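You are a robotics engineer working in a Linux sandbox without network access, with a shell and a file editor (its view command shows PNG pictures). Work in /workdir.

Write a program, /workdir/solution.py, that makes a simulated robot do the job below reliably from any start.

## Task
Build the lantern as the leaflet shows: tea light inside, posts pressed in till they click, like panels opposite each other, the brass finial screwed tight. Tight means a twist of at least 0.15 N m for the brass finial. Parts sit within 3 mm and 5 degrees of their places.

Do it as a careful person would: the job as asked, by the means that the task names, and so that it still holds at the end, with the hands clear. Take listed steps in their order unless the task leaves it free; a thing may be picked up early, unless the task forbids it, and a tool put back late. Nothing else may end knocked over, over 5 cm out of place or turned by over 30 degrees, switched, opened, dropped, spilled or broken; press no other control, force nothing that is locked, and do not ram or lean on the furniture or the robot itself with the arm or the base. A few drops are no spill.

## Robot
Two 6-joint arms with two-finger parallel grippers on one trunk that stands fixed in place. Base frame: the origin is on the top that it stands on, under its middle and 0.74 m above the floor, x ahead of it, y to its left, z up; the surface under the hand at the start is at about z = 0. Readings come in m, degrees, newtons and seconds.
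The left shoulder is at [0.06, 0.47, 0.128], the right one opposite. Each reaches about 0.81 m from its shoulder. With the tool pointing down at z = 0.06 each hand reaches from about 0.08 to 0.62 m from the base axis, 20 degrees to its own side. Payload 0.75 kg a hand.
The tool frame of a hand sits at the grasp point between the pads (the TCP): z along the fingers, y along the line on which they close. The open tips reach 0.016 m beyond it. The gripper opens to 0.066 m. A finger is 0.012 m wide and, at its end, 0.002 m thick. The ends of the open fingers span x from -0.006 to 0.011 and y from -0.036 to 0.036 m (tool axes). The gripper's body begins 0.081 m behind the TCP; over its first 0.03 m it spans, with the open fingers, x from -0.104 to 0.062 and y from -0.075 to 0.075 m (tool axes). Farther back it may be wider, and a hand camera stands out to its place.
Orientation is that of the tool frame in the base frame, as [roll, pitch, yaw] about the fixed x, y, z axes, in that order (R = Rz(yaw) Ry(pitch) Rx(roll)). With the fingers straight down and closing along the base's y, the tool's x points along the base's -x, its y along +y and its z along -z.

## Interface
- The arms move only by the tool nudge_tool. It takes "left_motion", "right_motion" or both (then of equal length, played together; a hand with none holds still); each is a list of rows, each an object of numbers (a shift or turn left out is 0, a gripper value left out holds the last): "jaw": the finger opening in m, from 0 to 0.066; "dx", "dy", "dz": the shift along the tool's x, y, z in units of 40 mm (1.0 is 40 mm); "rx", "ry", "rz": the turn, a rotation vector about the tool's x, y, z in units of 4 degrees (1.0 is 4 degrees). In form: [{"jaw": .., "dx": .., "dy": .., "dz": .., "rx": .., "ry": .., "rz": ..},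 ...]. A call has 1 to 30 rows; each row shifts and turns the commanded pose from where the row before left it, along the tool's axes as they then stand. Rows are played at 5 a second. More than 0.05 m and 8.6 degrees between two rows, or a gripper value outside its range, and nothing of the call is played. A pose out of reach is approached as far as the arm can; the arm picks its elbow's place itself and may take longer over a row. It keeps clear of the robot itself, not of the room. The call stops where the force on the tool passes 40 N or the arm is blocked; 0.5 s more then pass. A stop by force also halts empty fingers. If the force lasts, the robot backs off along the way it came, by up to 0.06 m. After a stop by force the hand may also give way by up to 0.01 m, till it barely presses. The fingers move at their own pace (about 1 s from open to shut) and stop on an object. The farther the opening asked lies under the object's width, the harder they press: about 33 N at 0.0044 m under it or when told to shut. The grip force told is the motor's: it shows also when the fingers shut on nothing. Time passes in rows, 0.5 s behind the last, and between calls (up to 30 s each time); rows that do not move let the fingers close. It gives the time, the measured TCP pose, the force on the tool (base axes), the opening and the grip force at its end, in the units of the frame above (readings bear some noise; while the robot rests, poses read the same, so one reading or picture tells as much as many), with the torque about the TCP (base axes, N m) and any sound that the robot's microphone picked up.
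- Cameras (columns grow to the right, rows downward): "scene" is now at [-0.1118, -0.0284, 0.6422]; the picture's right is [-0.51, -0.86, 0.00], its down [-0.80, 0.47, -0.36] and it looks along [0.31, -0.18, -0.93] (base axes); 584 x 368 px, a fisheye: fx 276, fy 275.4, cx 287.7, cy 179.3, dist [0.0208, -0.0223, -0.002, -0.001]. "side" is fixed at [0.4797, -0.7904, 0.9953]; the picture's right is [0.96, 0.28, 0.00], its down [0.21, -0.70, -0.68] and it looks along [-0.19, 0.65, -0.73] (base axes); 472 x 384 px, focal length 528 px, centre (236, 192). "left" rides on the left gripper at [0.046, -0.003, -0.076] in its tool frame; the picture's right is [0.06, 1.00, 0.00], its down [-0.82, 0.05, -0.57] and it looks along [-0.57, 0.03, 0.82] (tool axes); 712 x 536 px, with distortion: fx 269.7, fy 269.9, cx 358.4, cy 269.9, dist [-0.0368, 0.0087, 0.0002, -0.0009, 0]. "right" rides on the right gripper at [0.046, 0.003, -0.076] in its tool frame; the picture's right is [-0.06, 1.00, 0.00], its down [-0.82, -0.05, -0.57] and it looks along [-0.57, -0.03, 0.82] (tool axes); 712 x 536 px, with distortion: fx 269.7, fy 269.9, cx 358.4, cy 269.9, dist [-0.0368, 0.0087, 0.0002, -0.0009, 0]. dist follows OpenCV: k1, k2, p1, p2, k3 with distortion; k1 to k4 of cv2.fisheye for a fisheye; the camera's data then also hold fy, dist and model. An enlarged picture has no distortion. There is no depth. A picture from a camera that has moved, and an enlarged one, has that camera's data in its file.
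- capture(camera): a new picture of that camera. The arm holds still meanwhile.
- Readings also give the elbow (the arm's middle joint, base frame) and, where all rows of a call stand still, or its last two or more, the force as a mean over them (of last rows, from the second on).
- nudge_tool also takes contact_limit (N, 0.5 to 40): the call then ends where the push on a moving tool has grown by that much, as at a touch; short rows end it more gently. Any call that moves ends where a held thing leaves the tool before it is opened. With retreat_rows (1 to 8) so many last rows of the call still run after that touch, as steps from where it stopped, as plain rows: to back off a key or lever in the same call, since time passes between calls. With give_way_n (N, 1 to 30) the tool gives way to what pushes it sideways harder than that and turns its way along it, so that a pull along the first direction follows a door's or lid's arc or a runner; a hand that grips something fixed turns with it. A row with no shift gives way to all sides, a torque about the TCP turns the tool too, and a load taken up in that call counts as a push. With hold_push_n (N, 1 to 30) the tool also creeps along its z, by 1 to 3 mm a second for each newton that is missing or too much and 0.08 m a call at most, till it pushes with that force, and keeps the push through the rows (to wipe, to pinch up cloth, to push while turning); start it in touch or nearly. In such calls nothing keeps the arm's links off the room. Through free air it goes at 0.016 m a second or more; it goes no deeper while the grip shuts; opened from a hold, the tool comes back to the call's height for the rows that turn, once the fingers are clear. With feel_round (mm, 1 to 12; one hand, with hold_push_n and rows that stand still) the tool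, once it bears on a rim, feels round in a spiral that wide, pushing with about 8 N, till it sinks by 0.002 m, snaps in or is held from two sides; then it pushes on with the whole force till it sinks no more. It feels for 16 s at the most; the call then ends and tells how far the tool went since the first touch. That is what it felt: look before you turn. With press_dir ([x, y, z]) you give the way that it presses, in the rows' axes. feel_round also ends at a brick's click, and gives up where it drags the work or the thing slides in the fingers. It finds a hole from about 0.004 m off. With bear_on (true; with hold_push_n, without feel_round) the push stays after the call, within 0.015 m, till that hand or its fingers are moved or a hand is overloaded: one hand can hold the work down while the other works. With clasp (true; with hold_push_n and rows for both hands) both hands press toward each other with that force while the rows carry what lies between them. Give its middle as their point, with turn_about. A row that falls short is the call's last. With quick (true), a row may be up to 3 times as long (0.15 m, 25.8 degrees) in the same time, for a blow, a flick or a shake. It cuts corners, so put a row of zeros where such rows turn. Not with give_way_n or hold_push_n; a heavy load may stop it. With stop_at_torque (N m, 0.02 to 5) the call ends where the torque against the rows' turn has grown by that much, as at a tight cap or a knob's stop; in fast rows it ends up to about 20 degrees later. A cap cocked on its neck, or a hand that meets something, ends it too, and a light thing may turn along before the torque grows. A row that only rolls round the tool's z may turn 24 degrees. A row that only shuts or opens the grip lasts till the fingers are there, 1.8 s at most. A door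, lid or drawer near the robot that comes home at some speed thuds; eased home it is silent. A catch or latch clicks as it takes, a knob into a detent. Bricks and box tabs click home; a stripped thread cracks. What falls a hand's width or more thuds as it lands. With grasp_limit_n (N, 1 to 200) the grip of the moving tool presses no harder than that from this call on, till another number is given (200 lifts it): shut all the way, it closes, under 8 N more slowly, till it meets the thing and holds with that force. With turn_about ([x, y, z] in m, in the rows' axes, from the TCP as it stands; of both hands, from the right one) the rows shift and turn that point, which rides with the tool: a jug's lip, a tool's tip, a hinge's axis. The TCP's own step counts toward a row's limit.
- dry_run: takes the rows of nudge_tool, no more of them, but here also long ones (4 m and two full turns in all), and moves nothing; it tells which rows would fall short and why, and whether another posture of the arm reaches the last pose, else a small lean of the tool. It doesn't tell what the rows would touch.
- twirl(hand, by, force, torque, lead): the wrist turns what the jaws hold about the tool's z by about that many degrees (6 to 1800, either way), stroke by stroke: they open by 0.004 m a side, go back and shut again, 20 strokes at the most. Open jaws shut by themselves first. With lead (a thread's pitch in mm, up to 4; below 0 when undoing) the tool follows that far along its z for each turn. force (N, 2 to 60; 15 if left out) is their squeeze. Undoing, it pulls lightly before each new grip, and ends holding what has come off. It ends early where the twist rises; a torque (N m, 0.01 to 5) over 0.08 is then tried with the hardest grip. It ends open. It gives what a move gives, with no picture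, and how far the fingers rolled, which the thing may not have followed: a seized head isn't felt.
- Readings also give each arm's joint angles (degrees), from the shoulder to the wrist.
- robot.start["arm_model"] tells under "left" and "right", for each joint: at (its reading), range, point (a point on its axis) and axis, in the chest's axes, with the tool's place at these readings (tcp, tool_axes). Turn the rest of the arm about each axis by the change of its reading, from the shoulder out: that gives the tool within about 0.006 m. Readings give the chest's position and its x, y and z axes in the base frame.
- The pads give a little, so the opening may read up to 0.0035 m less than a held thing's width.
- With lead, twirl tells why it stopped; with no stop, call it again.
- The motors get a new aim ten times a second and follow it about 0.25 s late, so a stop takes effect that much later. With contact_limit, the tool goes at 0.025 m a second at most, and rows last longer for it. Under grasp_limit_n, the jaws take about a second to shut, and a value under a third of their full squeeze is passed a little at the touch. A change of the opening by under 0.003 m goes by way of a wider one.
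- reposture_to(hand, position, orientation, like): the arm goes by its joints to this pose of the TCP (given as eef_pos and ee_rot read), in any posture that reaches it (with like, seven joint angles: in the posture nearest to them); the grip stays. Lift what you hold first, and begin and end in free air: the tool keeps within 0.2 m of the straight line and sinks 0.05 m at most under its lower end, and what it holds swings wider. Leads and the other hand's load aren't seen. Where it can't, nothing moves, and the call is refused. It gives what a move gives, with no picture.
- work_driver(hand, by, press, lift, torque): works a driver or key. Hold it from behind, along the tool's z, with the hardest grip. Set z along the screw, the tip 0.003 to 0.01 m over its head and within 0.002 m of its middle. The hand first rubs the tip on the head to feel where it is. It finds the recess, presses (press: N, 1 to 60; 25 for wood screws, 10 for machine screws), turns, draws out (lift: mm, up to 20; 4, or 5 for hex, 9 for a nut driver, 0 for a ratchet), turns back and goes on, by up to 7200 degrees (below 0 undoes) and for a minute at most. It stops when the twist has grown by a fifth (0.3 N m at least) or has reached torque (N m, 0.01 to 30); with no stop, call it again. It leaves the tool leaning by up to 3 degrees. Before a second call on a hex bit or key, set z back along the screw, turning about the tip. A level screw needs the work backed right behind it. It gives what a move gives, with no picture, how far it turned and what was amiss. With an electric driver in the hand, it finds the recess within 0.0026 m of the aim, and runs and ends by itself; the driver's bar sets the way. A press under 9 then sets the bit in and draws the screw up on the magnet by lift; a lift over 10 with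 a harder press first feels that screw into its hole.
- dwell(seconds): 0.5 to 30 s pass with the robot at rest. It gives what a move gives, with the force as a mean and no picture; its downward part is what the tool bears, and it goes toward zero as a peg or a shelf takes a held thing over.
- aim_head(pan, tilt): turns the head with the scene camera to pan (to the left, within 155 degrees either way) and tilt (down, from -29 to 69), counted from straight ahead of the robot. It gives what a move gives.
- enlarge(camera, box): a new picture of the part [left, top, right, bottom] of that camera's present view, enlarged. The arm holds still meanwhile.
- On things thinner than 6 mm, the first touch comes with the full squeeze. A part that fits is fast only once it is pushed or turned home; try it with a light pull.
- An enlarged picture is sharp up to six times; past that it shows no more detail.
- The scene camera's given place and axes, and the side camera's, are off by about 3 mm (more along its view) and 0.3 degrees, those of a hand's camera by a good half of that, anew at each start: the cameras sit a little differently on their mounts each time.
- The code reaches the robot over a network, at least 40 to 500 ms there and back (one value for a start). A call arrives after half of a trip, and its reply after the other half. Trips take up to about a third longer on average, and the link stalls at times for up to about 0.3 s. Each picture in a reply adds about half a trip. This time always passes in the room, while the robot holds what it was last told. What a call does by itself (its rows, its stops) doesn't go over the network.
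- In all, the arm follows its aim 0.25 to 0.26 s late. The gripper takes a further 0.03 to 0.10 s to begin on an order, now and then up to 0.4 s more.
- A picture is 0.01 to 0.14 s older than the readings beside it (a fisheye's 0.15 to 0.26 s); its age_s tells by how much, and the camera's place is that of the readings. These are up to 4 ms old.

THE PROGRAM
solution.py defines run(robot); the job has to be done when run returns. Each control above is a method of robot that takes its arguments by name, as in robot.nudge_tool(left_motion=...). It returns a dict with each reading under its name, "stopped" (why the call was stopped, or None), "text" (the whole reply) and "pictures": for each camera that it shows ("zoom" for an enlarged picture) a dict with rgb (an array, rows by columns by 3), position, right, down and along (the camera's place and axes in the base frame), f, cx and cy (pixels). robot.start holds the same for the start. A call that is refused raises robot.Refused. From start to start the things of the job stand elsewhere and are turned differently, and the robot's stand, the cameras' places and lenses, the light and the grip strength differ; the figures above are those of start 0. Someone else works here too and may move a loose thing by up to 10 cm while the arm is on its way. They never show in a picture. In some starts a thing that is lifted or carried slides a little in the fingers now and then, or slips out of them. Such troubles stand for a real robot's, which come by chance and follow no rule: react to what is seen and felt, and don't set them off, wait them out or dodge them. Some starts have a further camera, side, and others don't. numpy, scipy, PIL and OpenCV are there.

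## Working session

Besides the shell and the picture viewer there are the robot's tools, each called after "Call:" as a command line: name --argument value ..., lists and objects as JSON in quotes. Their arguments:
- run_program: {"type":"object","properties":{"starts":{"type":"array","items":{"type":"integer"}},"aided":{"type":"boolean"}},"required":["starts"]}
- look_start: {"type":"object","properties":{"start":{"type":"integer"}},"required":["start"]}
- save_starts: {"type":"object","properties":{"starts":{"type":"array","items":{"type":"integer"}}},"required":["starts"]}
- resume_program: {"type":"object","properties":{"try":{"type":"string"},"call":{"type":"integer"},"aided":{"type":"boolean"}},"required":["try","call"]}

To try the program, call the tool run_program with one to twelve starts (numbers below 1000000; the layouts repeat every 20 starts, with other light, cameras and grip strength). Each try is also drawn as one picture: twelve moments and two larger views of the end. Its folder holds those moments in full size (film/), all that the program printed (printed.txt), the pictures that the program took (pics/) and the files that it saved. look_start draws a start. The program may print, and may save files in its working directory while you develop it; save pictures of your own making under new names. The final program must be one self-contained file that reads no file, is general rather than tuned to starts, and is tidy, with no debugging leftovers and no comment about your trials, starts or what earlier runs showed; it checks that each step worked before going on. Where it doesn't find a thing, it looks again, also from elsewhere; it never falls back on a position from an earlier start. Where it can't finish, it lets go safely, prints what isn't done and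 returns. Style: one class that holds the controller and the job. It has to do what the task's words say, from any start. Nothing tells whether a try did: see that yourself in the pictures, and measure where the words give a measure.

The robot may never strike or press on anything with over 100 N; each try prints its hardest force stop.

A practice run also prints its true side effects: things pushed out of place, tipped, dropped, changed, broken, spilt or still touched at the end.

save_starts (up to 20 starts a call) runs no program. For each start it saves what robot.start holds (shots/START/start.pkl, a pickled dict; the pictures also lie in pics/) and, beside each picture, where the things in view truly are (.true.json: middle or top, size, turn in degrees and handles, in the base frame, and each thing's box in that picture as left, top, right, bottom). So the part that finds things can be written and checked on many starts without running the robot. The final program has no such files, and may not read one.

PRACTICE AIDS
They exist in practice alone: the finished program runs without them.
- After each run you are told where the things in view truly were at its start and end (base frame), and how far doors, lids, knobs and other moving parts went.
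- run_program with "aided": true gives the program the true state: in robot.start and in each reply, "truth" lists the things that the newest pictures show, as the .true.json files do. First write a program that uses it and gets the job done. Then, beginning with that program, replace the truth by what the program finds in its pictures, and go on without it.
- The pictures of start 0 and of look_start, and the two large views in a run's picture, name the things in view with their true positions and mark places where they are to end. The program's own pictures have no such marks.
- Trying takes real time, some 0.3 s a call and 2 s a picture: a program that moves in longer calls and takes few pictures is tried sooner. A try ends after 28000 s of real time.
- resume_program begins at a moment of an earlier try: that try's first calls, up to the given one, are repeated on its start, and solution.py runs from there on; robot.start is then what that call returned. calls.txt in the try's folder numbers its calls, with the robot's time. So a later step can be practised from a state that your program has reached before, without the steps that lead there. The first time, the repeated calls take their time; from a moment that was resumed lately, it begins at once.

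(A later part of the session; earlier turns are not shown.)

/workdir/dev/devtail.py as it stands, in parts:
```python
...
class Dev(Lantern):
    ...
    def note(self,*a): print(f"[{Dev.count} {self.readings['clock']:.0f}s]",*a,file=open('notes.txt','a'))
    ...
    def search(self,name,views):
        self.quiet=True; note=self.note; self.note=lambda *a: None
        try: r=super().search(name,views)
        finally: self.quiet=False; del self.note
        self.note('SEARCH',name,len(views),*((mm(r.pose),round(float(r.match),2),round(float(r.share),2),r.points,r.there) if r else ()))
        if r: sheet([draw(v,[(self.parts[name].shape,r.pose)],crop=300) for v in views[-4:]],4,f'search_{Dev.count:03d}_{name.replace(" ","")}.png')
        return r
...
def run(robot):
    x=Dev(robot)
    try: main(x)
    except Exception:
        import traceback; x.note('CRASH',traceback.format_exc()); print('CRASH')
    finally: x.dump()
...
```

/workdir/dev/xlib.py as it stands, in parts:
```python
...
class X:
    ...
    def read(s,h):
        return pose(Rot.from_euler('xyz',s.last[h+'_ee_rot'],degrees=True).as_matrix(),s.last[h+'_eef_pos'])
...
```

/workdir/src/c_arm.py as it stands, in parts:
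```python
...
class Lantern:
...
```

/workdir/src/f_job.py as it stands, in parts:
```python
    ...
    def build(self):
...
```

```bash
cd /workdir; cat src/a_geom.py
```

```text
"""Builds the art deco lantern of the leaflet with two arms.

All places are kept in the board's frame: its origin lies on the table under the middle of the
lantern, its axes run along the grid that is printed on the mat.  That grid tells where each camera
truly is, and so also how the arms' readings err.  Parts are found by fitting the edges of their
known shapes to the pictures.  Lengths are in metres and angles in degrees, unless said otherwise.
"""
from collections import Counter
from types import SimpleNamespace

import cv2
import numpy as np
from scipy.spatial.transform import Rotation

MM = 0.001
DEG = np.pi / 180
UP = np.array([0.0, 0.0, 1.0])
HANDS = ("left", "right")
CORNERS = ((1, -1), (-1, -1), (1, 1), (-1, 1))


# ---------------------------------------------------------------------------- poses

def pose(at=(0, 0, 0), turn=(0, 0, 0)):
    """The pose with this origin, turned by this rotation vector."""
    result = np.eye(4)
    result[:3, :3] = cv2.Rodrigues(np.array(turn, float) * DEG)[0]
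    result[:3, 3] = at
    return result


def inverse(frame):
    result = np.eye(4)
    result[:3, :3] = frame[:3, :3].T
    result[:3, 3] = -frame[:3, 3] @ frame[:3, :3]
    return result


def carry(frame, points):
    """Points given in a frame, in the axes in which the frame is given."""
    return np.asarray(points) @ frame[:3, :3].T + frame[:3, 3]


def gap(start, end):
    """Shift and turn (radians) from one pose to another, along the outer axes."""
    turn = Rotation.from_matrix(end[:3, :3] @ start[:3, :3].T).as_rotvec()
    return np.r_[end[:3, 3] - start[:3, 3], turn]


def moved(frame, step):
    """The pose after a step as gap() gives it."""
    result = pose(turn=np.asarray(step[3:]) / DEG) @ frame
    result[:3, 3] = frame[:3, 3] + step[:3]
    return result


def raised(frame, height):
    return pose(UP * height) @ frame


def turned(frame, turns):
    """The frame turned about its own z in so many even steps."""
    return [frame @ pose(turn=(0, 0, yaw)) for yaw in np.arange(turns) * 360 / turns]


def yaw_of(frame):
    return np.arctan2(frame[1, 0] - frame[0, 1], frame[0, 0] + frame[1, 1]) / DEG


def lean_of(frame):
    return np.arccos(np.clip(frame[2, 2], -1, 1)) / DEG


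def unit(vectors):
    return vectors / (np.linalg.norm(vectors, axis=-1, keepdims=True) + 1e-12)


# ---------------------------------------------------------------------------- shapes, drawn in mm

def ring(z, width, sides=4, at=(0, 0), depth=None):
    angles = (np.arange(sides) + 0.5) * 2 * np.pi / sides
    radius = 0.5 / np.cos(np.pi / sides)
    return np.c_[at[0] + width * radius * np.cos(angles),
                 at[1] + (depth or width) * radius * np.sin(angles), np.full(sides, z)] * MM


def loft(low, high):
    """The convex solid between two rings.  Its edges hold both ends and both faces' normals."""
    def ahead(points):
        return np.roll(points, -1, 0)
    sides = unit(np.cross(ahead(low) - low, high - low))
    top = np.tile(unit(np.cross(high[1] - high[0], high[2] - high[1])), (len(low), 1))
    normals = np.r_[sides, top[:1], -top[:1]]
    corners = np.r_[low, high]
    edges = np.r_[np.stack([low, ahead(low), sides, -top], 1), np.stack([high, ahead(high), sides, top], 1),
                  np.stack([low, high, sides, np.roll(sides, 1, 0)], 1)]
    return SimpleNamespace(corners=corners, edges=edges,
                           planes=np.c_[normals, -(corners @ normals.T).max(0)])


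def prism(low, high, width, sides=4, at=(0, 0), top=None):
    return loft(ring(low, width, sides, at), ring(high, top or width, sides, at))


def lathe(sides, *profile):
    """Solids stacked along a profile of heights and widths; where two meet flush, they share one edge."""
    solids = [prism(low, high, width, sides, top=top) for (low, width), (high, top) in zip(profile, profile[1:]) if high > low]
    for below, above in list(zip(solids, solids[1:]))[::-1]:
        if np.allclose(below.corners[sides:], above.corners[:sides]):
            below.edges[sides:2 * sides, 3] = above.edges[:sides, 2]
            above.edges = above.edges[sides:]
    return solids


def block(xs, ys, zs):
    return loft(*[ring(z, xs[1] - xs[0], 4, (np.mean(xs), np.mean(ys)), ys[1] - ys[0]) for z in zs])


def marks(points, normal=UP, closed=True):
    """Lines that show on a face, such as the rim of a hole."""
    normals = np.tile(normal, (len(points), 1))
    return np.stack([points, np.roll(points, -1, 0), normals, normals], 1)[:None if closed else -1]


def along_edges(edges, spacing):
    """Evenly spread points on edges, and the edge of each."""
    counts = np.maximum(np.linalg.norm(edges[:, 1] - edges[:, 0], axis=1) / spacing, 1).astype(int)
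    shares = np.concatenate([(np.arange(count) + 0.5) / count for count in counts])
    edges = np.repeat(edges, counts, 0)
    return edges[:, 0] + shares[:, None] * (edges[:, 1] - edges[:, 0]), edges


def shape(solids, lines=(), spacing=2, colour=None, lies=(), **facts):
    """A thing made of convex solids: points on its edges and in its body for the cameras, and a skin for clearances."""
    outline = np.concatenate([solid.edges for solid in solids])
    points, edges = along_edges(np.concatenate([outline, *lines]), spacing * MM)
    corners = np.concatenate([solid.corners for solid in solids])
    skin = np.r_[corners, along_edges(outline, 0.011)[0]]
    skin = skin[np.unique(np.round(skin / 0.004), axis=0, return_index=True)[1]]
    main = solids[0].corners
    body = np.random.default_rng(0).dirichlet(np.full(len(main), 2 / len(main)), 30) @ main
    return SimpleNamespace(solids=solids, points=points, tangents=unit(edges[:, 1] - edges[:, 0]), faces=edges[:, 2:],
                           corners=corners, skin=skin, body=np.r_[body, 2 * main.mean(0) - body], middle=main.mean(0),
                           colour=colour, lies=lies, **facts)


def joined(form, other, seat):
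    """A shape with another one fixed to it."""
    added = dict(points=carry(seat, other.points), corners=carry(seat, other.corners), skin=carry(seat, other.skin),
                 tangents=other.tangents @ seat[:3, :3].T, faces=other.faces @ seat[:3, :3].T)
    return SimpleNamespace(**{**vars(form), "solids": form.solids + placed(other.solids, seat),
                              **{key: np.concatenate([getattr(form, key), more]) for key, more in added.items()}})


def placed(solids, frame):
    back = inverse(frame)
    return [SimpleNamespace(corners=carry(frame, solid.corners), planes=solid.planes @ back) for solid in solids]


def distances(points, solids):
    """How far each point lies outside each solid (below zero inside it)."""
    planes = np.concatenate([solid.planes for solid in solids])
    starts = np.cumsum([0] + [len(solid.planes) for solid in solids[:-1]])
    return np.maximum.reduceat(points @ planes[:, :3].T + planes[:, 3], starts, 1)


def in_sight(points, eye, solids):
    """Which points no solid hides from the eye."""
    result, ways = np.ones(len(points), bool), unit(points - eye)
    for solid in solids:
        middle = solid.corners.mean(0)
        size, far = np.linalg.norm(solid.corners - middle, axis=1).max(), np.linalg.norm(middle - eye)
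        chosen = np.flatnonzero(result & (far <= size or ways @ (middle - eye) > np.sqrt(far ** 2 - size ** 2)))
        if len(chosen):
            here = solid.planes[:, :3] @ points[chosen].T + solid.planes[:, 3:] + 0.15 * MM
            slope = solid.planes[:, :3] @ eye[:, None] + solid.planes[:, 3:] - here
            cross = -here / np.where(abs(slope) < 1e-9, 1e-9, slope)
            result[chosen] = (cross * (slope < 0)).max(0).clip(0) >= np.where(slope < 0, 1, cross).min(0).clip(None, 1)
    return result


def groove_lines():
    lines = []
    for yaw in (0, 90, 180, 270):
        side = pose(turn=(0, 0, yaw))
        lines += [marks(carry(side, np.array([[8, y, 10], [8, y, 116]]) * MM), side[:3, 0], False) for y in (-2, 2)]
    return lines


def finger(opening, side):
    """The two solids of one finger in the tool's frame."""
    inner = opening / MM / 2
    rings = [ring(z, width, 4, (x, side * (inner + near + thick / 2)), thick) for z, width, x, near, thick in
             ((-80, 60, 0, 6, 24), (-35, 41, 0, 3, 22), (16, 12, 2, 0, 3))]
    return [loft(rings[0], rings[1]), loft(rings[1], rings[2])]


# ---------------------------------------------------------------------------- the kit and the robot

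MAT = 9 * MM
PITCH = np.array([0.00998, 0.01])
GRID_START = np.array([0.0001, 0.005])
SOCKET = 48
SOCKETS = [(x * SOCKET, y * SOCKET) for x, y in CORNERS]

LOW_TILTS = (15, 30, 0, 42, -15, -30, 7, 22, 36, -7, -22)

# width: between the fingers; turns: how many ways round it looks the same; grips: the fingers' tilt and the height of
# their tips on it (mm), best first; lift: how far it is raised from where it stands; rims: how high above its seat it
# may catch on something on the way down; probes: how far it is taken past each to feel whether it is caught; stray: by
# how much (mm) the search for its way in widens along each axis; foot: how far a corner of its foot and of its socket lie from the middle along
# each axis, and how far from that corner the leaning foot rests on the rim (mm); leans: to be tried, about each axis
PANEL = shape([block((-43.5, 43.5), (-1.5, 1.5), (0, 104))], spacing=3, width=0.003, turns=2,
              grips=[(10, 58), (20, 70), (0, 48), (30, 78), (-10, 58), (40, 84), (-20, 70), (50, 86), (-30, 78), (-42, 84)],
              lift=0.032, rims=[0.114, 0.106], probes=[0.004, 0.009], stray=(0.7, 0.25))
SHAPES = {
    "base": shape([prism(0, 11.7, 135.6), prism(11.7, 22.2, 124)],
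                  [marks(ring(22.2, 40.2, 24))] + [marks(ring(22.2, 16.8, 4, at)) for at in SOCKETS], 3, "black", turns=4),
    "tea light": shape([prism(0, 23.8, 37.7, 24), prism(23.8, 40, 9, 8, top=3)], [marks(ring(23.8, 30, 24))], 2, "white",
                       width=0.038, turns=24, lies=(90, 140), grips=[(tilt, 15) for tilt in LOW_TILTS], lift=0.02, rims=[0.010],
                       foot=(13.3, 14.2, 36), leans=(5, 3.5)),
    "post": shape([prism(0, 116, 16), prism(116, 121, 6.2, 12), prism(121, 124, 6.2, 12, top=2.5)], groove_lines(), 3, "black",
                  width=0.016, turns=4, lies=(90,), grips=[(tilt, height) for height in (48, 66) for tilt in (30, 20, 40, 8, -15, -30)],
                  lift=0.032, rims=[0.010], foot=(8, 8.4, 13.8), leans=(8, 5.5, 3)),
    "tree panel": PANEL,
    "sunburst panel": PANEL,
    "roof": shape([prism(0, 8.1, 124), prism(8.1, 22, 55.6), prism(22, 45, 7.7), prism(45, 57, 5.8, 12)],
                  [marks(ring(8.1, 7.5, 12, at)) for at in SOCKETS], 3, "black",
                  width=0.056, turns=4, grips=[(tilt, 11) for tilt in LOW_TILTS], lift=0.02, rims=[0.008],
                  probes=[0.007], stray=(0.4, 0.4)),
    "copper step": shape([prism(0, 12, 41.7)], [marks(ring(12, 9))], 2, "copper", width=0.042, turns=4,
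                         grips=[(tilt, 3) for tilt in LOW_TILTS], lift=0.02, rims=[0.035, 0.023]),
    "black step": shape([prism(0, 12, 27.8)], [marks(ring(12, 9))], 1.5, "black", width=0.028, turns=4,
                        grips=[(tilt, 3) for tilt in LOW_TILTS], lift=0.02, rims=[0.023, 0.011]),
    "finial": shape(lathe(12, (0, 23), (14, 23), (16, 14.8), (20.5, 14.8), (22, 8.5), (27, 8.5), (36, 1.2)), (), 1.5, "brass",
                    width=0.023, turns=24, lies=(116, 90),
                    grips=[(tilt, 3) for tilt in sorted(LOW_TILTS, key=abs)], lift=0.02, rims=[0.011],
                    probes=[0.004], stray=(0.25, 0.25)),
}

# The leaflet's steps, each with the seat of its part in the frame of the base
STEPS = [(kind, pose(np.array(at) * MM, (0, 0, yaw))) for kind, at, yaw in (
    ("tea light", (0, 0, 12), 0), *[("post", (x, y, 12), 0) for x, y in SOCKETS],
    ("tree panel", (0, SOCKET, 22), 0), ("tree panel", (0, -SOCKET, 22), 0),
    ("sunburst panel", (SOCKET, 0, 22), 90), ("sunburst panel", (-SOCKET, 0, 22), 90),
    ("roof", (0, 0, 128), 0), ("copper step", (0, 0, 150), 0), ("black step", (0, 0, 162), 0), ("finial", (0, 0, 174), 0))]

BOARD = block((-100, 200), (-295, 295), (0, 9))
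BOARD_SIDES = block((-100, 200), (-295, 295), (-900, 900))
HOLDER = block((-72, 27), (149, 246), (9, 29))
RACK = block((-72, 114), (-259, -151), (9, 29))
TABLE = block((-900, 900), (-900, 900), (-50, 0))
LEAFLET = loft(ring(0, 215, 4, (318, 8), 450), ring(270, 110, 4, (370, 8), 450))
TRAYS = [block((3, 265), sorted((side * 317, side * 520)), (0, 55)) for side in (1, -1)]
SHIRTS = [loft(ring(55, 220, 4, (135, y), 170), ring(125, 110, 4, (135, y), 80)) for y in (420, -420)]
WALLS = [block((-900, 900), (655, 700), (0, 900)), block((450, 500), (-900, 900), (0, 900))]
SURROUNDINGS = [LEAFLET] + TRAYS + SHIRTS + WALLS

PAD = np.array([0.001, 0.0, 0.009])
LENS = block((40, 61), (-9, 9), (-90, -70))
PALM = [block((-32, 31), (-76, 76), (-104, -80)), block((-33, 28), (-26, 26), (-215, -104)),
        block((-104, -33), (-28, 28), (-136, -92))]
FINGER_SKIN = np.minimum(shape(finger(0, 1)).skin, [1, 1, 0.014])
PALM_SKIN = shape(PALM + [LENS]).skin
MAST = [prism(0, 52, 98, 12), prism(52, 80, 84, 8), prism(80, 135, 64, 8), loft(ring(135, 64, 8), ring(420, 64, 8, (-105, 0)))]
PEDESTAL = [prism(0, 170, 204, 8), block((-230, 0), (-75, 75), (0, 90))]

LYING = 45

POST_HOLES = [pose((x * MM, y * MM, MAT)) for x in (5, -50) for y in (225, 170)]
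PANEL_SLOTS = [pose((x * MM, -0.205, MAT), (0, 0, 90)) for x in (-57, -5, 47, 99)]
LOOSE = ("roof", "tea light", "copper step", "black step", "finial")
VANTAGES = ((-90, 0, 0, 0.15, 0.22), (-20, -15, 0.08, 0.17, 0.21), (-110, 25, 0.03, 0.12, 0.19),
            (-60, -15, 0.1, 0.08, 0.19), (-45, 0, 0.06, 0.1, 0.2), (-75, -15, 0.12, 0.12, 0.18))
LOOKOUTS = np.array([(0.16, -0.22, 0), (0.02, -0.28, 0), (0, 0.28, 0), (0.14, 0.2, 0), (0.14, 0, 0), (0, 0.11, 0), (0, -0.11, 0),
                     (-0.14, 0.22, 0), (-0.14, -0.22, 0), (-0.12, 0, 0)])


def level_grid(half_x, half_y, cell, height):
    return np.stack(np.meshgrid(np.arange(-half_x, half_x, cell), np.arange(-half_y, half_y, cell), [height],
                                indexing="ij"), -1)[:, :, 0]


def floor_at(points, floors=(BOARD,)):
    """The height of the table, or of the highest of some level solids on it, under points."""
    flat, heights = np.reshape(points, (-1, 3)) * [1, 1, 0], [0]
    for solid in floors:
        top = solid.corners[:, 2].max()
        heights = np.maximum(heights, top * (distances(flat + UP * (top - 0.003), [solid])[:, 0] < 0))
    return heights.reshape(np.shape(points)[:-1])


def resting(form, spot, yaw, lean, spin=0, floors=(BOARD,)):
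    """The pose of a shape that leans toward a bearing, with its body over a spot and its lowest point on the floor."""
    frame = pose(turn=(0, 0, yaw)) @ pose(turn=(0, lean, 0)) @ pose(turn=(0, 0, spin))
    frame[:2, 3] = (spot - carry(frame, form.middle))[:2]
    points = carry(frame, form.points)
    frame[2, 3] = (floor_at(points, floors) - points[:, 2]).max()
    return frame
```

```bash
cd /workdir; cat src/b_vision.py
```

```text
# ---------------------------------------------------------------------------- pictures

def lens_pose(picture):
    result = pose(picture["position"])
    axes = np.array([picture["right"], picture["down"], picture["along"]]).T
    result[:3, :3] = Rotation.from_matrix(axes).as_matrix()
    return result


def raw_pixels(picture, local):
    """Where points in the camera's frame lie in its plain, distorted picture."""
    side = np.linalg.norm(local[:, :2], axis=1, keepdims=True) + 1e-9
    angle = np.arctan2(side, local[:, 2:])
    first, second = picture.get("dist", (0, 0))[:2]
    radius = angle if picture.get("model") == "fisheye" else np.tan(np.minimum(angle, 1.1))
    radius = radius * (1 + first * radius ** 2 + second * radius ** 4)
    return local[:, :2] / side * radius * picture["f"] + [picture["cx"], picture["cy"]]


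def pixels(view, points):
    local = (points - view.lens[:3, 3]) @ view.lens[:3, :3]
    return local[..., :2] / np.maximum(local[..., 2:], 1e-3) * view.f + view.centre


def rays(view, spots):
    flat = (spots - view.centre) / view.f
    return unit(np.concatenate([flat, np.ones_like(flat[..., :1])], -1))


def on_plane(lens, directions, height=MAT):
    """Where rays of the camera meet a level plane, and after what length."""
    directions = directions @ lens[:3, :3].T
    lengths = (height - lens[2, 3]) / np.minimum(directions[..., 2], -1e-3)
    return lens[:3, 3] + directions * lengths[..., None], lengths


def sample(image, spots):
    spots = spots.astype(np.float32)
    return cv2.remap(image, spots[..., 0], spots[..., 1], cv2.INTER_LINEAR, borderMode=cv2.BORDER_REPLICATE)


def within(view, spots, margin=3):
    return ((spots > margin) & (spots < np.array(view.rgb.shape[1::-1]) - 1 - margin)).all(-1)


def disc(size):
    return cv2.getStructuringElement(cv2.MORPH_ELLIPSE, (int(size) | 1,) * 2)


def bare_mat(points, eye, margin=0.0):
    """Which points of the mat's plane are mat that the board's own fittings leave in sight."""
    def inside(where, solid, extra):
        low, high = solid.corners.min(0)[:2], solid.corners.max(0)[:2]
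        return ((where[..., :2] > low - extra) & (where[..., :2] < high + extra)).all(-1)
    bare = inside(points, BOARD, -margin)
    for solid in (SHAPES["base"].solids[0], HOLDER, RACK):
        for share in (0, 0.018 / (eye[2] - MAT)):
            bare &= ~inside(points + (eye - points) * share, solid, margin)
    return bare


def grid_lines(view):
    """Rays to points on the mat's bright lines, which way each line runs, their weights, and rays to the mat."""
    height, width = view.rgb.shape[:2]
    logs = np.log(view.rgb.astype(np.float32) + 8)
    coarse = rays(view, np.stack(np.meshgrid(np.arange(2, width, 4), np.arange(2, height, 4)), -1))
    ground, lengths = on_plane(view.lens, coarse)
    smooth = cv2.GaussianBlur(logs, (0, 0), 1.5)
    green, light = smooth[..., 1] - smooth[..., 0], smooth[..., 1]
    likely = bare_mat(ground, view.lens[:3, 3], 0.005) & (light[2::4, 2::4] > np.log(60))
    if likely.sum() < 50:
        return None
    level = np.percentile(green[2::4, 2::4][likely], 70)
    usual = np.median(light[2::4, 2::4][likely & (green[2::4, 2::4] > level - 0.03)])
    blur = max(1.0, view.f * 0.01 / np.median(lengths[likely]) / 14)
    mat = ((green > level - 0.06) & (light > usual - 0.5)).astype(np.uint8)
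    mat = cv2.morphologyEx(mat, cv2.MORPH_CLOSE, disc(3 * blur))
    row, column = np.nonzero(cv2.erode(mat, disc(6 * blur)))
    grey = cv2.GaussianBlur(logs.mean(-1), (0, 0), blur)
    gx, gy, xx, yy, xy = [cv2.Sobel(grey, cv2.CV_32F, a, b)[row, column] / scale
                          for a, b, scale in ((1, 0, 8), (0, 1, 8), (2, 0, 4), (0, 2, 4), (1, 1, 4))]
    spread = np.hypot((xx - yy) / 2, xy)
    bend = (xx + yy) / 2 - spread
    angle = 0.5 * np.arctan2(-2 * xy, yy - xx)
    across = np.c_[np.cos(angle), np.sin(angle)]
    offset = across * (-(gx * across[:, 0] + gy * across[:, 1]) / np.minimum(bend, -1e-9))[:, None]
    crest = np.flatnonzero((bend * blur ** 2 < -0.006) & (abs(offset).max(1) < 0.55) & (spread > -0.3 * bend))
    if len(crest) < 200:
        return None
    crest = np.random.default_rng(0).permutation(crest)[:6000]
    spots = np.c_[column, row][crest] + offset[crest]
    directions = rays(view, spots)
    planes = unit(np.cross(directions, rays(view, spots + across[crest, ::-1] * [-1, 1]))) @ view.lens[:3, :3].T
    square = abs(planes[:, :2]).min(1) < 0.22
    weights = np.minimum(bend[crest] / np.median(bend[crest]), 2.0)
    plain = cv2.erode(mat, disc(3))[2::4, 2::4] > 0
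    return SimpleNamespace(rays=directions[square], axes=abs(planes[square, :2]).argmax(1), weights=weights[square],
                           blur=blur, mat=coarse[plain], colour=np.median(smooth[2::4, 2::4][plain], 0))


def off_grid(values, axes):
    return (values - GRID_START[axes] + PITCH[axes] / 2) % PITCH[axes] - PITCH[axes] / 2


def grow_grid(view, lines, patch, middle):
    """Fits the camera's pose to a patch of grid lines and then, as it gets surer, to all of them."""
    each, axes = np.arange(len(lines.axes)), lines.axes
    ground = on_plane(view.lens, lines.rays)[0]
    warps = np.stack(np.meshgrid(*[np.arange(-0.16, 0.161, 0.02)] * 2), -1).reshape(-1, 2)
    goal = np.zeros(len(axes))
    for axis in (0, 1):
        chosen = patch & (axes == axis)
        spans = (warps + np.eye(2)[axis]) @ (ground[chosen] - middle)[:, :2].T
        waves = np.exp(2j * np.pi * spans / PITCH[axis]) @ lines.weights[chosen]
        best = abs(waves).argmax()
        start = middle[axis] - off_grid(middle[axis] + np.angle(waves[best]) / 2 / np.pi * PITCH[axis], axis)
        goal[chosen] = start + spans[best]
    patch = patch & (abs(off_grid(goal, axes)) < 0.002)
    goal -= off_grid(goal, axes)
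    lens, prior = view.lens, np.diag([0.02 ** -2] * 3 + [0.07 ** -2] * 3)
    certainty = prior
    for turn in range(14):
        ground, lengths = on_plane(lens, lines.rays)
        reach = ground - lens[:3, 3]
        pull = np.eye(3)[axes]
        pull[:, 2] = -reach[each, axes] / np.minimum(reach[:, 2], -0.005)
        slopes = np.c_[pull, np.cross(reach, pull)]
        noise = np.linalg.norm(pull, axis=1) * lengths / view.f * lines.blur
        if turn < 3:
            errors = ground[each, axes] - goal
            weights = patch / (1 + (errors / 0.003) ** 2)
        else:
            errors = off_grid(ground[each, axes], axes)
            doubt = (slopes @ np.linalg.inv(certainty) * slopes).sum(1)
            weights = (doubt < MM ** 2) / (1 + errors ** 2 / ((0.6 * noise) ** 2 + doubt)) ** 2
        weights = weights * lines.weights / noise ** 2
        certainty = slopes.T @ (slopes * weights[:, None]) + prior
        lens = moved(lens, -np.linalg.solve(certainty, slopes.T @ (weights * errors) + prior @ gap(view.lens, lens)))
    return lens, np.linalg.inv(certainty), np.mean(abs(errors) < np.minimum(0.8 * noise, MM))


def locate(view, squares=0):
    """The camera's true pose and its covariance, from the mat's grid, and the mat's colour as it sees it.

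    The pose in view.lens must be right to half a square, or to so many squares more; then the mat's outline decides.
    """
    lines = grid_lines(view)
    if lines is None or len(lines.axes) < 150:
        return None
    ground, lengths = on_plane(view.lens, lines.rays)
    seeds = ground[::max(1, len(ground) // 60)]
    near = np.linalg.norm(ground - seeds[:, None], axis=2) < 0.025
    merits = np.minimum(*[near @ (lines.weights * (lines.axes == axis) * lengths) for axis in (0, 1)])
    for _ in range(4):
        best = merits.argmax()
        lens, covariance, agreeing = grow_grid(view, lines, near[best], seeds[best])
        if agreeing > 0.7:
            break
        merits = merits * (np.linalg.norm(seeds - seeds[best], axis=1) > 0.03)
    else:
        return None
    if squares:
        mat = on_plane(lens, lines.mat[::max(1, len(lines.mat) // 3000)])[0]
        steps = range(-squares, squares + 1)
        shifts = np.array([(x * PITCH[0], y * PITCH[1], 0) for x in steps for y in steps])
        lens[:3, 3] += shifts[np.argmax([bare_mat(mat + shift, lens[:3, 3] + shift).sum() for shift in shifts])]
    return SimpleNamespace(lens=lens, covariance=covariance, colour=lines.colour)


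def edge_image(view):
    """The picture without the grid's thin lines, in tones whose steps weigh alike in light and shade."""
    line = view.f * 0.0011 / max(view.lens[2, 3] * 1.2, 0.1) + 2.5
    tones = cv2.GaussianBlur(np.sqrt(view.rgb.astype(np.float32) + 4), (0, 0), 0.7)
    return cv2.morphologyEx(tones, cv2.MORPH_OPEN, disc(line))


def colour_masks(view, mat):
    """Where the picture has each of the kit's colours, judged against the mat's."""
    logs = np.log(cv2.GaussianBlur(view.rgb.astype(np.float32), (0, 0), 1) + 8) - mat
    light, red, yellow = logs.mean(-1), logs[..., 0] - logs[..., 1], logs[..., 1] - logs[..., 2]
    masks = {"white": (light > -0.45) & (abs(red - 0.125) < 0.055) & (abs(yellow - 0.015) < 0.06),
             "black": (light < -0.55) & (abs(red - 0.19) < 0.15) & (yellow < 0.35),
             "copper": (red > 0.45) & (yellow < 1.15 * red),
             "brass": (yellow > 0.33) & (yellow > 1.4 * red)}
    return {colour: mask.astype(np.float32) for colour, mask in masks.items()}


def shown(view, points):
    """Which of some points the picture shows."""
    result = within(view, pixels(view, points))
    result[result] = in_sight(points[result], view.lens[:3, 3], view.screens)
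    return result


def share_of(colour, points, views):
    """How many of the points that the pictures show have a colour, as a share; a half if too few are shown."""
    hits = np.concatenate([sample(view.colours[colour], pixels(view, points)[None])[0, shown(view, points)] for view in views])
    return hits.mean() if len(hits) >= 12 else 0.5


def likely_places(form, views, floors):
    """Spots, bearings and leans at which the shape would cover a patch of its colour, the likeliest first."""
    shapes = [(yaw, 0) for yaw in np.arange(0, 360 / form.turns, 15)]
    shapes += [(yaw, lean) for lean in form.lies for yaw in range(0, 360, 15)]
    cells = level_grid(0.28, 0.42, 0.004, 0.0)
    cells[..., 2] = floor_at(cells, floors) + min(0.55 * form.solids[0].corners[:, 2].max(), 0.014)
    votes, counts = np.zeros(cells.shape[:2]), 0.3
    for view in views:
        clear = cv2.erode(shown(view, cells).astype(np.float32), disc(3))
        votes, counts = votes + clear * (sample(view.colours[form.colour], pixels(view, cells)) - 0.4), counts + clear
    scores = []
    for yaw, lean in shapes:
        frame, fine = resting(form, np.zeros(3), yaw, lean), np.zeros((220, 220), np.uint8)
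        for solid in form.solids:
            cv2.fillConvexPoly(fine, cv2.convexHull(np.int32(carry(frame, solid.corners)[:, 1::-1] / MM + 110.5)), 1)
        around = cv2.dilate(fine, disc(25)) - cv2.dilate(fine, disc(9))
        inside, around = [cv2.resize(16.0 * mask / mask.sum(), (55, 55), interpolation=cv2.INTER_AREA) for mask in (fine, around)]
        scores.append(cv2.filter2D(votes / counts, -1, inside) - cv2.filter2D(votes.clip(0) / counts, -1, around))
    scores, places = np.array(scores), []
    while len(places) < 3 and scores.max() > 0.08:
        spot = cells[np.unravel_index(scores.argmax(), scores.shape)[1:]]
        near = np.linalg.norm((cells - spot)[..., :2], axis=-1) < 0.02 + np.ptp(form.corners, axis=0).max() / 2
        best = scores[:, near].max(1)
        upright = sum(lean == 0 for _, lean in shapes)
        order = [*np.argsort(-best[:upright])[:2], *upright + np.argsort(-best[upright:])[:6]]
        places.append([(cells[near][scores[each, near].argmax()], *shapes[each]) for each in order])
        scores[:, near] = 0
    return places


def edges_near(view, form, frame, spread):
    """For each edge point of a shape in sight: the picture's steps across it, and how the pose moves it."""
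    eye = view.lens[:3, 3]
    local_eye = carry(inverse(frame), eye)
    facing = np.einsum("nkj,nj->nk", form.faces, unit(local_eye - form.points))
    crease = (form.faces[:, 0] * form.faces[:, 1]).sum(1)
    drawn = (facing.max(1) > 0) & ((facing.min(1) < 0) | (crease < 0.6) | (crease > 0.9999))
    points = carry(frame, form.points)
    chosen = np.flatnonzero(drawn & within(view, pixels(view, points)))
    chosen = chosen[in_sight(form.points[chosen], local_eye, form.solids)]
    chosen = chosen[in_sight(points[chosen], eye, view.screens)]
    if len(chosen) < 8:
        return None
    points, outline = points[chosen], facing[chosen].min(1) < 0
    spots = pixels(view, points)
    along = unit(pixels(view, points + form.tangents[chosen] @ frame[:3, :3].T * 1e-4) - spots)
    across = along[:, ::-1] * [1, -1]
    pull = np.stack([((pixels(view, points + 1e-5 * axis) - spots) * across).sum(1) / 1e-5 for axis in np.eye(3)], 1)
    slopes = np.c_[pull, np.cross(points - frame[:3, 3], pull)]
    reach = int(np.clip(3 * np.linalg.norm(slopes @ spread, axis=1).max(), 5, 70))
    offsets = np.arange(-reach - 2, reach + 3)
    line = spots[:, None] + offsets[:, None] * across[:, None]
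    profile = sum(sample(view.tones, line + shift * along[:, None]) for shift in (-2, 0, 2)) / 3
    steps = np.sqrt(((profile[:, 2:] - profile[:, :-2]) ** 2).mean(2))
    before, here, after = steps[:, :-2], steps[:, 1:-1], steps[:, 2:]
    places = offsets[2:-2] + (before - after) / np.minimum(2 * (before + after - 2 * here), -1e-6)
    strengths = np.where(outline[:, None], here / (here + 1.5), 0.4 * here / (here + 0.4))
    outward = np.sign((pull * (form.faces[chosen].sum(1) @ frame[:3, :3].T)).sum(1))
    brighter = (profile[:, 3:-1] - profile[:, 1:-3]).sum(2) * outward[:, None] > 0
    if form.colour == "black":
        strengths = np.where(brighter | ~outline[:, None], strengths, np.minimum(strengths, 0.25))
    strengths = strengths * ((here >= before) & (here > after))
    best = np.argsort(-strengths / (1 + (offsets[2:-2] / reach) ** 2), 1)[:, :4]
    return slopes, np.take_along_axis(places, best, 1).clip(-99, 99), np.take_along_axis(strengths, best, 1)


def fit(form, guess, spread, views):
    """The pose near the guess at which the shape's edges lie on the pictures' edges.

    The columns of spread are the likely errors of the guess.  A random search that narrows down comes first and
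    least squares end it.  The result holds the pose, how well the edges match (0 to 1) and the covariance.
    """
    random = np.random.default_rng(0)
    mean, root = np.zeros(6), np.eye(6)
    for stage in range(5):
        frame, start = moved(guess, spread @ mean), mean
        found = [edges_near(view, form, frame, spread @ root) for view in views]
        found = [each for each in found if each]
        if not found:
            return SimpleNamespace(pose=guess, match=0.0, points=0, covariance=spread @ spread.T)
        slopes, places, strengths = [np.concatenate(column) for column in zip(*found)]
        slopes = slopes @ spread
        if stage < 3:
            some = random.permutation(len(slopes))[:300]
            for _ in range(3):
                trials = mean + random.standard_normal((300, 6)) @ root.T
                slack = 1.0 + 0.4 * np.linalg.norm(slopes[some] @ root, axis=1)
                misses = (((trials - start) @ slopes[some].T)[..., None] - places[some]) / slack[:, None]
                scores = (strengths[some] / (1 + misses ** 2)).max(2).mean(1) - 0.002 * (trials ** 2).sum(1)
                best = trials[np.argsort(-scores)[:20]]
                mean = best.mean(0)
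                root = np.linalg.cholesky(0.85 * np.cov(best.T) + 0.15 * root @ root.T)
            continue
        for _ in range(4):
            misses = places - (slopes @ (mean - start))[:, None]
            votes = strengths / (1 + (misses / 1.2) ** 2) ** 2
            nearest = votes.argmax(1)[:, None]
            weights = np.take_along_axis(votes * strengths, nearest, 1)[:, 0]
            certainty = slopes.T @ (slopes * weights[:, None]) * 0.5 + np.eye(6)
            pull = 0.5 * slopes.T @ (weights * np.take_along_axis(misses, nearest, 1)[:, 0]) - mean
            mean = mean + np.linalg.solve(certainty, pull)
        root = np.linalg.cholesky(np.linalg.inv(certainty))
    return SimpleNamespace(pose=moved(guess, spread @ mean), points=len(slopes),
                           match=(strengths / (1 + (misses / 1.5) ** 2)).max(1).mean(),
                           covariance=spread @ root @ root.T @ spread.T)


def doubt(shifts, turns, axes=np.eye(4), about=(0, 0, 0)):
    """A spread for fit(): errors in mm and degrees along some axes, turning about a point beside the origin."""
    spread = np.zeros((6, 6))
    spread[:3, :3] = axes[:3, :3] * np.array(shifts) * MM
    spread[3:, 3:] = axes[:3, :3] * np.array(turns) * DEG
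    spread[:3, 3:] = np.cross(about, spread[3:, 3:].T).T
    return spread
```

```bash
cd /workdir; grep -h -E "MISHAP" runs/03[2-6]_*/notes.txt | sed 's/.*MISHAP//' | sort | uniq -c | sort -rn | head -30; for f in runs/03[4-5]_*/; do echo $f $(cat $f/printed.txt | tr '\n' ' ' | cut -c1-150) $(grep END $f/notes.txt | cut -c1-150); done
```

```text
     42  the left arm was stopped: stopped in row 2 (left hand): the force on the tool passed its limit at 40 N (the readings are from after the stop); the commanded pose is now the measured one
      9  the left arm was stopped: stopped in row 3 (left hand): the force on the tool passed its limit at 42 N (the readings are from after the stop); the commanded pose is now the measured one
      8  the right arm was stopped: stopped in row 2 (right hand): the force on the tool passed its limit at 40 N (the readings are from after the stop); the commanded pose is now the measured one
      6  the panel 1 jams
      6  the left arm was stopped: stopped in row 2 (left hand): the force on the tool passed its limit at 41 N (the readings are from after the stop); the commanded pose is now the measured one
      5  the tea light has moved
      5  the right arm was stopped: stopped in row 6 (right hand): the force on the tool passed its limit at 40 N (the readings are from after the stop); the commanded pose is now the measured one
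      4  the fingers missed the post 4
      3  the right arm was stopped: stopped in row 2 (right hand): the force on the tool passed its limit at 41 N (the readings are from after the stop); the commanded pose is now the measured one
      3  the post doesn't sit in its place
      3  the left arm was stopped: stopped in row 3 (left hand): the force on the tool passed its limit at 44 N (the readings are from after the stop); the commanded pose is now the measured one
      3  the finial is not where it was
      2  the tea light doesn't go in
      2  the post 4 has moved
      2  the finial doesn't sit in its place
      1  the sunburst panel doesn't sit in its place
      1  the roof has moved
      1  the right arm was stopped: stopped in row 5 (right hand): the force on the tool passed its limit at 41 N (the readings are from after the stop); the commanded pose is now the measured one
      1  the right arm was stopped: stopped in row 24 (right hand): the force on the tool passed its limit at 40 N (the readings are from after the stop); the commanded pose is now the measured one
      1  the right arm was stopped: out of reach
      1  the post 3 has moved
      1  the post 2 has moved
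      1  the panel 2 jams
      1  the left arm was stopped: stopped in row 5 (left hand): the force on the tool passed its limit at 40 N (the readings are from after the stop); the commanded pose is now the measured one
      1  the left arm was stopped: stopped in row 3 (left hand): the force on the tool passed its limit at 45 N (the readings are from after the stop); the commanded pose is now the measured one
      1  the left arm was stopped: stopped in row 3 (left hand): the force on the tool passed its limit at 43 N (the readings are from after the stop); the commanded pose is now the measured one
      1  the left arm was stopped: stopped in row 2 (left hand): the force on the tool passed its limit at 44 N (the readings are from after the stop); the commanded pose is now the measured one
      1  the left arm was stopped: stopped in row 2 (left hand): the force on the tool passed its limit at 42 N (the readings are from after the stop); the commanded pose is now the measured one
      1  the fingers missed the panel 1
      1  the black step has moved
runs/034_start501/ Stopped: the panel 1 is nowhere to be seen. Not done: tree panel, tree panel, sunburst panel, sunburst panel, roof, copper step, black step, finial. r [297 618s] END 2 8 {'mishaps': 5, ('panel 1', 'left', 5): 2, ('panel 1', 'right', 3): 2, ('panel 1', 'left', 3): 1}
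runs/034_start504/ real 3359 [630 1307s] END 4 0 {'slips': np.int64(0)} [914 1845s] END2 0
runs/034_start505/ Stopped: the finial is nowhere to be seen. Not done: finial. real 2090 [475 1145s] END 0 1 {'mishaps': 2, ('finial', 'right', 0): 1}
runs/034_start507/ Not done: a post is not clicked home. CRASH real 3301 [691 1321s] END 3 0 {'shifts': 1, 'slips': np.int64(0), 'mishaps': 1}
runs/034_start508/ CRASH real 2673 [567 1176s] END 4 0 {'slips': np.int64(0)}
runs/034_start510/ CRASH real 3490 [668 1445s] END 4 0 {'slips': np.int64(2)}
runs/034_start511/ CRASH real 3547 [678 1418s] END 4 0 {'mishaps': 3, ('panel 1', 'left', 5): 2, ('panel 3', 'right', 2): 1, 'slips': np.int64(0)}
runs/034_start513/ real 3412 [603 1311s] END 4 0 {'slips': np.int64(0)} [888 1868s] END2 2
runs/034_start514/ real 3317 [592 1134s] END 4 0 {'mishaps': 1, ('panel 2', 'right', 3): 1, 'shifts': 1, 'slips': np.int64(0)} [923 1685s] END2 0
runs/034_start516/ Not done: a post is not clicked home. real 3347 [627 1218s] END 2 0 {'shifts': 1, 'slips': np.int64(1)} [955 1758s] END2 2
runs/034_start517/ Stopped: the post can't be gripped. Not done: post, post, post, tree panel, tree panel, sunburst panel, sunburst panel, roof, copper step, black step, [529 1302s] END 1 11 {'mishaps': 11, ('post 4', 'right', 0): 1, ('post 4', 'right', 1): 1, ('post 4', 'left', 1): 1, ('post 4', 'right', 3): 1, 'shift
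runs/034_start519/ real 3293 [643 1146s] END 4 0 {'mishaps': 1, 'shifts': 1, 'slips': np.int64(0)} [973 1666s] END2 0
runs/035_start601/ real 2363 [575 1196s] END 4 0 {'slips': np.int64(0)} 0.24
runs/035_start602/ real 2380 [587 1153s] END 4 0 {'slips': np.int64(0)} 0.24
runs/035_start604/ real 2448 [596 1177s] END 4 0 {'slips': np.int64(1)} 0.22
runs/035_start605/ real 2861 [701 1551s] END 4 0 {'slips': np.int64(1)} 0.26
runs/035_start607/ real 2771 [667 1425s] END 4 0 {'shifts': 1, 'slips': np.int64(0)} 0.22
runs/035_start610/ real 2352 [555 1098s] END 4 0 {'slips': np.int64(0)} 0.24
runs/035_start611/ real 2489 [648 1269s] END 4 0 {'slips': np.int64(1)} 0.24
runs/035_start613/ real 2528 [649 1236s] END 4 0 {'slips': np.int64(1)} 0.24
runs/035_start615/ real 2517 [626 1181s] END 4 0 {'mishaps': 1, 'slips': np.int64(2)} 0.2
runs/035_start616/ real 2729 [655 1408s] END 4 0 {'shifts': 1, 'slips': np.int64(1)} 0.31
runs/035_start617/ Stopped: the finial is nowhere to be seen. Not done: finial. real 2552 [625 1274s] END 0 1 {'slips': np.int64(0), 'mishaps': 1, ('finial', 'left', 0): 1} 0.25
runs/035_start619/ real 2734 [662 1310s] END 4 0 {'shifts': 1, 'slips': np.int64(1)} 0.24
```

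```bash
cd /workdir; cat > dev/main.py <<'E'
def main(x): x.build(); x.note('END',x.clicks,len(x.steps),dict(x.setbacks),round(x.twist,2))
E
cat > dev/final.py <<'E'
import glob,re,sys,ast
text=''.join(open(f).read() for f in sorted(glob.glob('/workdir/src/*.py')))
lines=[l for l in text.split('\n') if not re.match(r'\s*(self\.(note|check)\(|aimed = gmm)',l)]
text='\n'.join(lines).rstrip('\n')+'\n\n\ndef run(robot):\n    Lantern(robot).build()\n'
ast.parse(text)
assert not re.search(r'\b(gmm|self\.tr|self\.note)\b|[^ (]?\bmm\(',text)
open(sys.argv[1],'w').write(text)
print(len(text.split('\n')),'lines; longest',max(map(len,text.split('\n'))))
E
python3 dev/final.py /tmp/final.py; python3 -m pyflakes /tmp/final.py; awk 'length>130{print FILENAME": "FNR": "length}' /tmp/final.py; awk 'length>120' /tmp/final.py | wc -l
python3 - <<'E'
import ast,re
t=open('/tmp/final.py').read(); tree=ast.parse(t)
names=[n.name for n in ast.walk(tree) if isinstance(n,ast.FunctionDef)]+[x.id for n in tree.body if isinstance(n,ast.Assign) for x in n.targets if isinstance(x,ast.Name)]
print([n for n in names if len(re.findall(r'\b'+n+r'\b',t))<2])
for f in ast.walk(tree):
    if isinstance(f,ast.FunctionDef):
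        st={n.id for n in ast.walk(f) if isinstance(n,ast.Name) and isinstance(n.ctx,ast.Store)}|{a.arg for a in f.args.args}
        ld={n.id for n in ast.walk(f) if isinstance(n,ast.Name) and isinstance(n.ctx,ast.Load)}
        if st-ld-{'_','self'}: print(f.name,st-ld)
E
```

```text
1926 lines; longest 144
/tmp/final.py: 211: 144
/tmp/final.py: 223: 136
/tmp/final.py: 868: 132
/tmp/final.py: 1102: 131
/tmp/final.py: 1255: 132
/tmp/final.py: 1649: 132
41
['__init__']
python3.13: No module named pyflakes
```

```bash
cd /workdir; grep -nE '^.{121,}$' src/*.py | grep -v "self.note(" | sed 's/^src\///' 
```

```text
a_geom.py:107:    solids = [prism(low, high, width, sides, top=top) for (low, width), (high, top) in zip(profile, profile[1:]) if high > low]
a_geom.py:211:# how much (mm) the search for its way in widens along each axis; foot: how far a corner of its foot and of its socket lie from the middle along
a_geom.py:214:              grips=[(10, 58), (20, 70), (0, 48), (30, 78), (-10, 58), (40, 84), (-20, 70), (50, 86), (-30, 78), (-42, 84)],
a_geom.py:218:                  [marks(ring(22.2, 40.2, 24))] + [marks(ring(22.2, 16.8, 4, at)) for at in SOCKETS], 3, "black", turns=4),
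a_geom.py:219:    "tea light": shape([prism(0, 23.8, 37.7, 24), prism(23.8, 40, 9, 8, top=3)], [marks(ring(23.8, 30, 24))], 2, "white",
a_geom.py:220:                       width=0.038, turns=24, lies=(90, 140), grips=[(tilt, 15) for tilt in LOW_TILTS], lift=0.02, rims=[0.010],
a_geom.py:222:    "post": shape([prism(0, 116, 16), prism(116, 121, 6.2, 12), prism(121, 124, 6.2, 12, top=2.5)], groove_lines(), 3, "black",
a_geom.py:223:                  width=0.016, turns=4, lies=(90,), grips=[(tilt, height) for height in (48, 66) for tilt in (30, 20, 40, 8, -15, -30)],
a_geom.py:235:    "finial": shape(lathe(12, (0, 23), (14, 23), (16, 14.8), (20.5, 14.8), (22, 8.5), (27, 8.5), (36, 1.2)), (), 1.5, "brass",
a_geom.py:246:    ("roof", (0, 0, 128), 0), ("copper step", (0, 0, 150), 0), ("black step", (0, 0, 162), 0), ("finial", (0, 0, 174), 0))]
a_geom.py:265:MAST = [prism(0, 52, 98, 12), prism(52, 80, 84, 8), prism(80, 135, 64, 8), loft(ring(135, 64, 8), ring(420, 64, 8, (-105, 0)))]
a_geom.py:275:LOOKOUTS = np.array([(0.16, -0.22, 0), (0.02, -0.28, 0), (0, 0.28, 0), (0.14, 0.2, 0), (0.14, 0, 0), (0, 0.11, 0), (0, -0.11, 0),
b_vision.py:199:    hits = np.concatenate([sample(view.colours[colour], pixels(view, points)[None])[0, shown(view, points)] for view in views])
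b_vision.py:219:        inside, around = [cv2.resize(16.0 * mask / mask.sum(), (55, 55), interpolation=cv2.INTER_AREA) for mask in (fine, around)]
c_arm.py:153:            step = np.linalg.solve(slopes.T @ slopes + np.eye(48), slopes.T @ misses - arm.errors.ravel() / arm.error_sizes)
c_arm.py:254:        pedestals = [solid for arm in self.arms.values() for solid in placed(PEDESTAL, self.stand @ pose(arm.shoulder * [1, 1, 0]))]
c_arm.py:266:                + placed([prism(-35, 335, 84)], self.stand @ frames[2]) + placed([prism(-35, 335, 84)], self.stand @ frames[3]))
d_look.py:13:        view = SimpleNamespace(rgb=picture["rgb"], f=picture["f"], centre=np.array([picture["cx"], picture["cy"]]) - 0.5,
d_look.py:119:                    guesses += [resting(form, spot, bearing, slope * share, yaw - bearing, floors) for share in (1, 1.6)]
d_look.py:121:                fits += [self.measure(name, guess, doubt((3.5, 3.5, tilt / 2), (tilt, tilt, 8), about=guess[:3, :3] @ form.middle),
d_look.py:161:            self.follow(hand, list(np.linspace(self.posture(hand), self.joints(hand, self.parking(hand)), 12)[1:]), WIDEST)
d_look.py:166:        self.parts.update({f"panel {index + 1}": new_part("tree panel", slot) for index, slot in enumerate(PANEL_SLOTS)})
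d_look.py:172:                    view = self.look(hand, on_plane(self.tool(hand) @ self.arms[hand].mount, np.array([0, -0.25, 1]))[0], 480)
e_plan.py:16:                    for flip, tilt in ((180, 52), (0, -42), (180, 40), (0, 0), (180, 0), (0, 25), (180, 25), (0, -25), (180, -25),
e_plan.py:21:            groups.append([grasp(yaw, tilt, UP * (height * MM + tips)) for yaw in np.arange(form.turns) * 360 / form.turns])
e_plan.py:34:        effort = ((max(0, 45 - elbow.min()) / 25) ** 2 + (max(0, 24 - elbow.min()) / 3) ** 2 + (abs(roll).max() / 70) ** 2
e_plan.py:69:                                           strain=take[0] + put[0] + extra, option=option, detour=False, turned=None, screwed=False)
e_plan.py:103:        reach = np.max([np.linalg.norm(spots - carry(self.stand, arm.shoulder), axis=1) for arm in self.arms.values()], 0)
e_plan.py:125:                if self.plan_fitting(name, after, 4) or (lean > LYING and again and self.plan_detour(name, after, solids, False)):
f_job.py:40:            part.pose = min(turned(part.pose, part.shape.turns), key=lambda frame: np.linalg.norm(gap(known, frame)[3:]))
f_job.py:81:        guesses = [(part.pose, doubt((size, size, 0.3 if name == "roof" else 0.1), (0.07, 0.07, size))) for size in (1.5, 4)]
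f_job.py:99:        """A picture by the other, parked hand, whose pose is trued up by the lantern itself; none if that doesn't show."""
f_job.py:125:        """Takes the held part straight from one height over a pose to another, and tells how far it stays above that."""
f_job.py:188:        self.glide(hand, raised(self.tool(hand), max(0.003, rim + HOVER - self.foot_heights(hand).min())), 0.005, gain=0.3)
f_job.py:240:        options = [(self.strain(hand, tool_for(way, lean), 0.004, 0.022, skin, solids) - lean + way @ drift / 4, way, lean)
f_job.py:272:                move(way, *[(lean, push * share, stem + rise) for share, rise in ((0.3, 5), (0.7, 3.5), (1, 2.5), (1, 2))])
f_job.py:290:            return self.seat() @ pose(corner, np.cross(UP, way) * lean) @ pose(way * -foot * MM) @ turn @ inverse(part.hold)
f_job.py:294:            corner = (carry(inverse(self.seat()) @ self.tool(hand) @ part.hold @ inverse(turn), way * foot * MM) - UP * rim) / MM
f_job.py:344:        options = [(self.strain(hand, roof.pose @ grip, 0.01, 0.02, skin, solids) + tilt / 10 + 0.5 * self.parked(hand), hand, grip)
f_job.py:489:        """Looks for a part in the next seat or caught above it, if need be from elsewhere too; None if it isn't there."""
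f_job.py:611:            print(f"Stopped: {trouble}. Not done: {', '.join(kind for kind, _ in self.steps) or 'pressing the posts home'}.")
```

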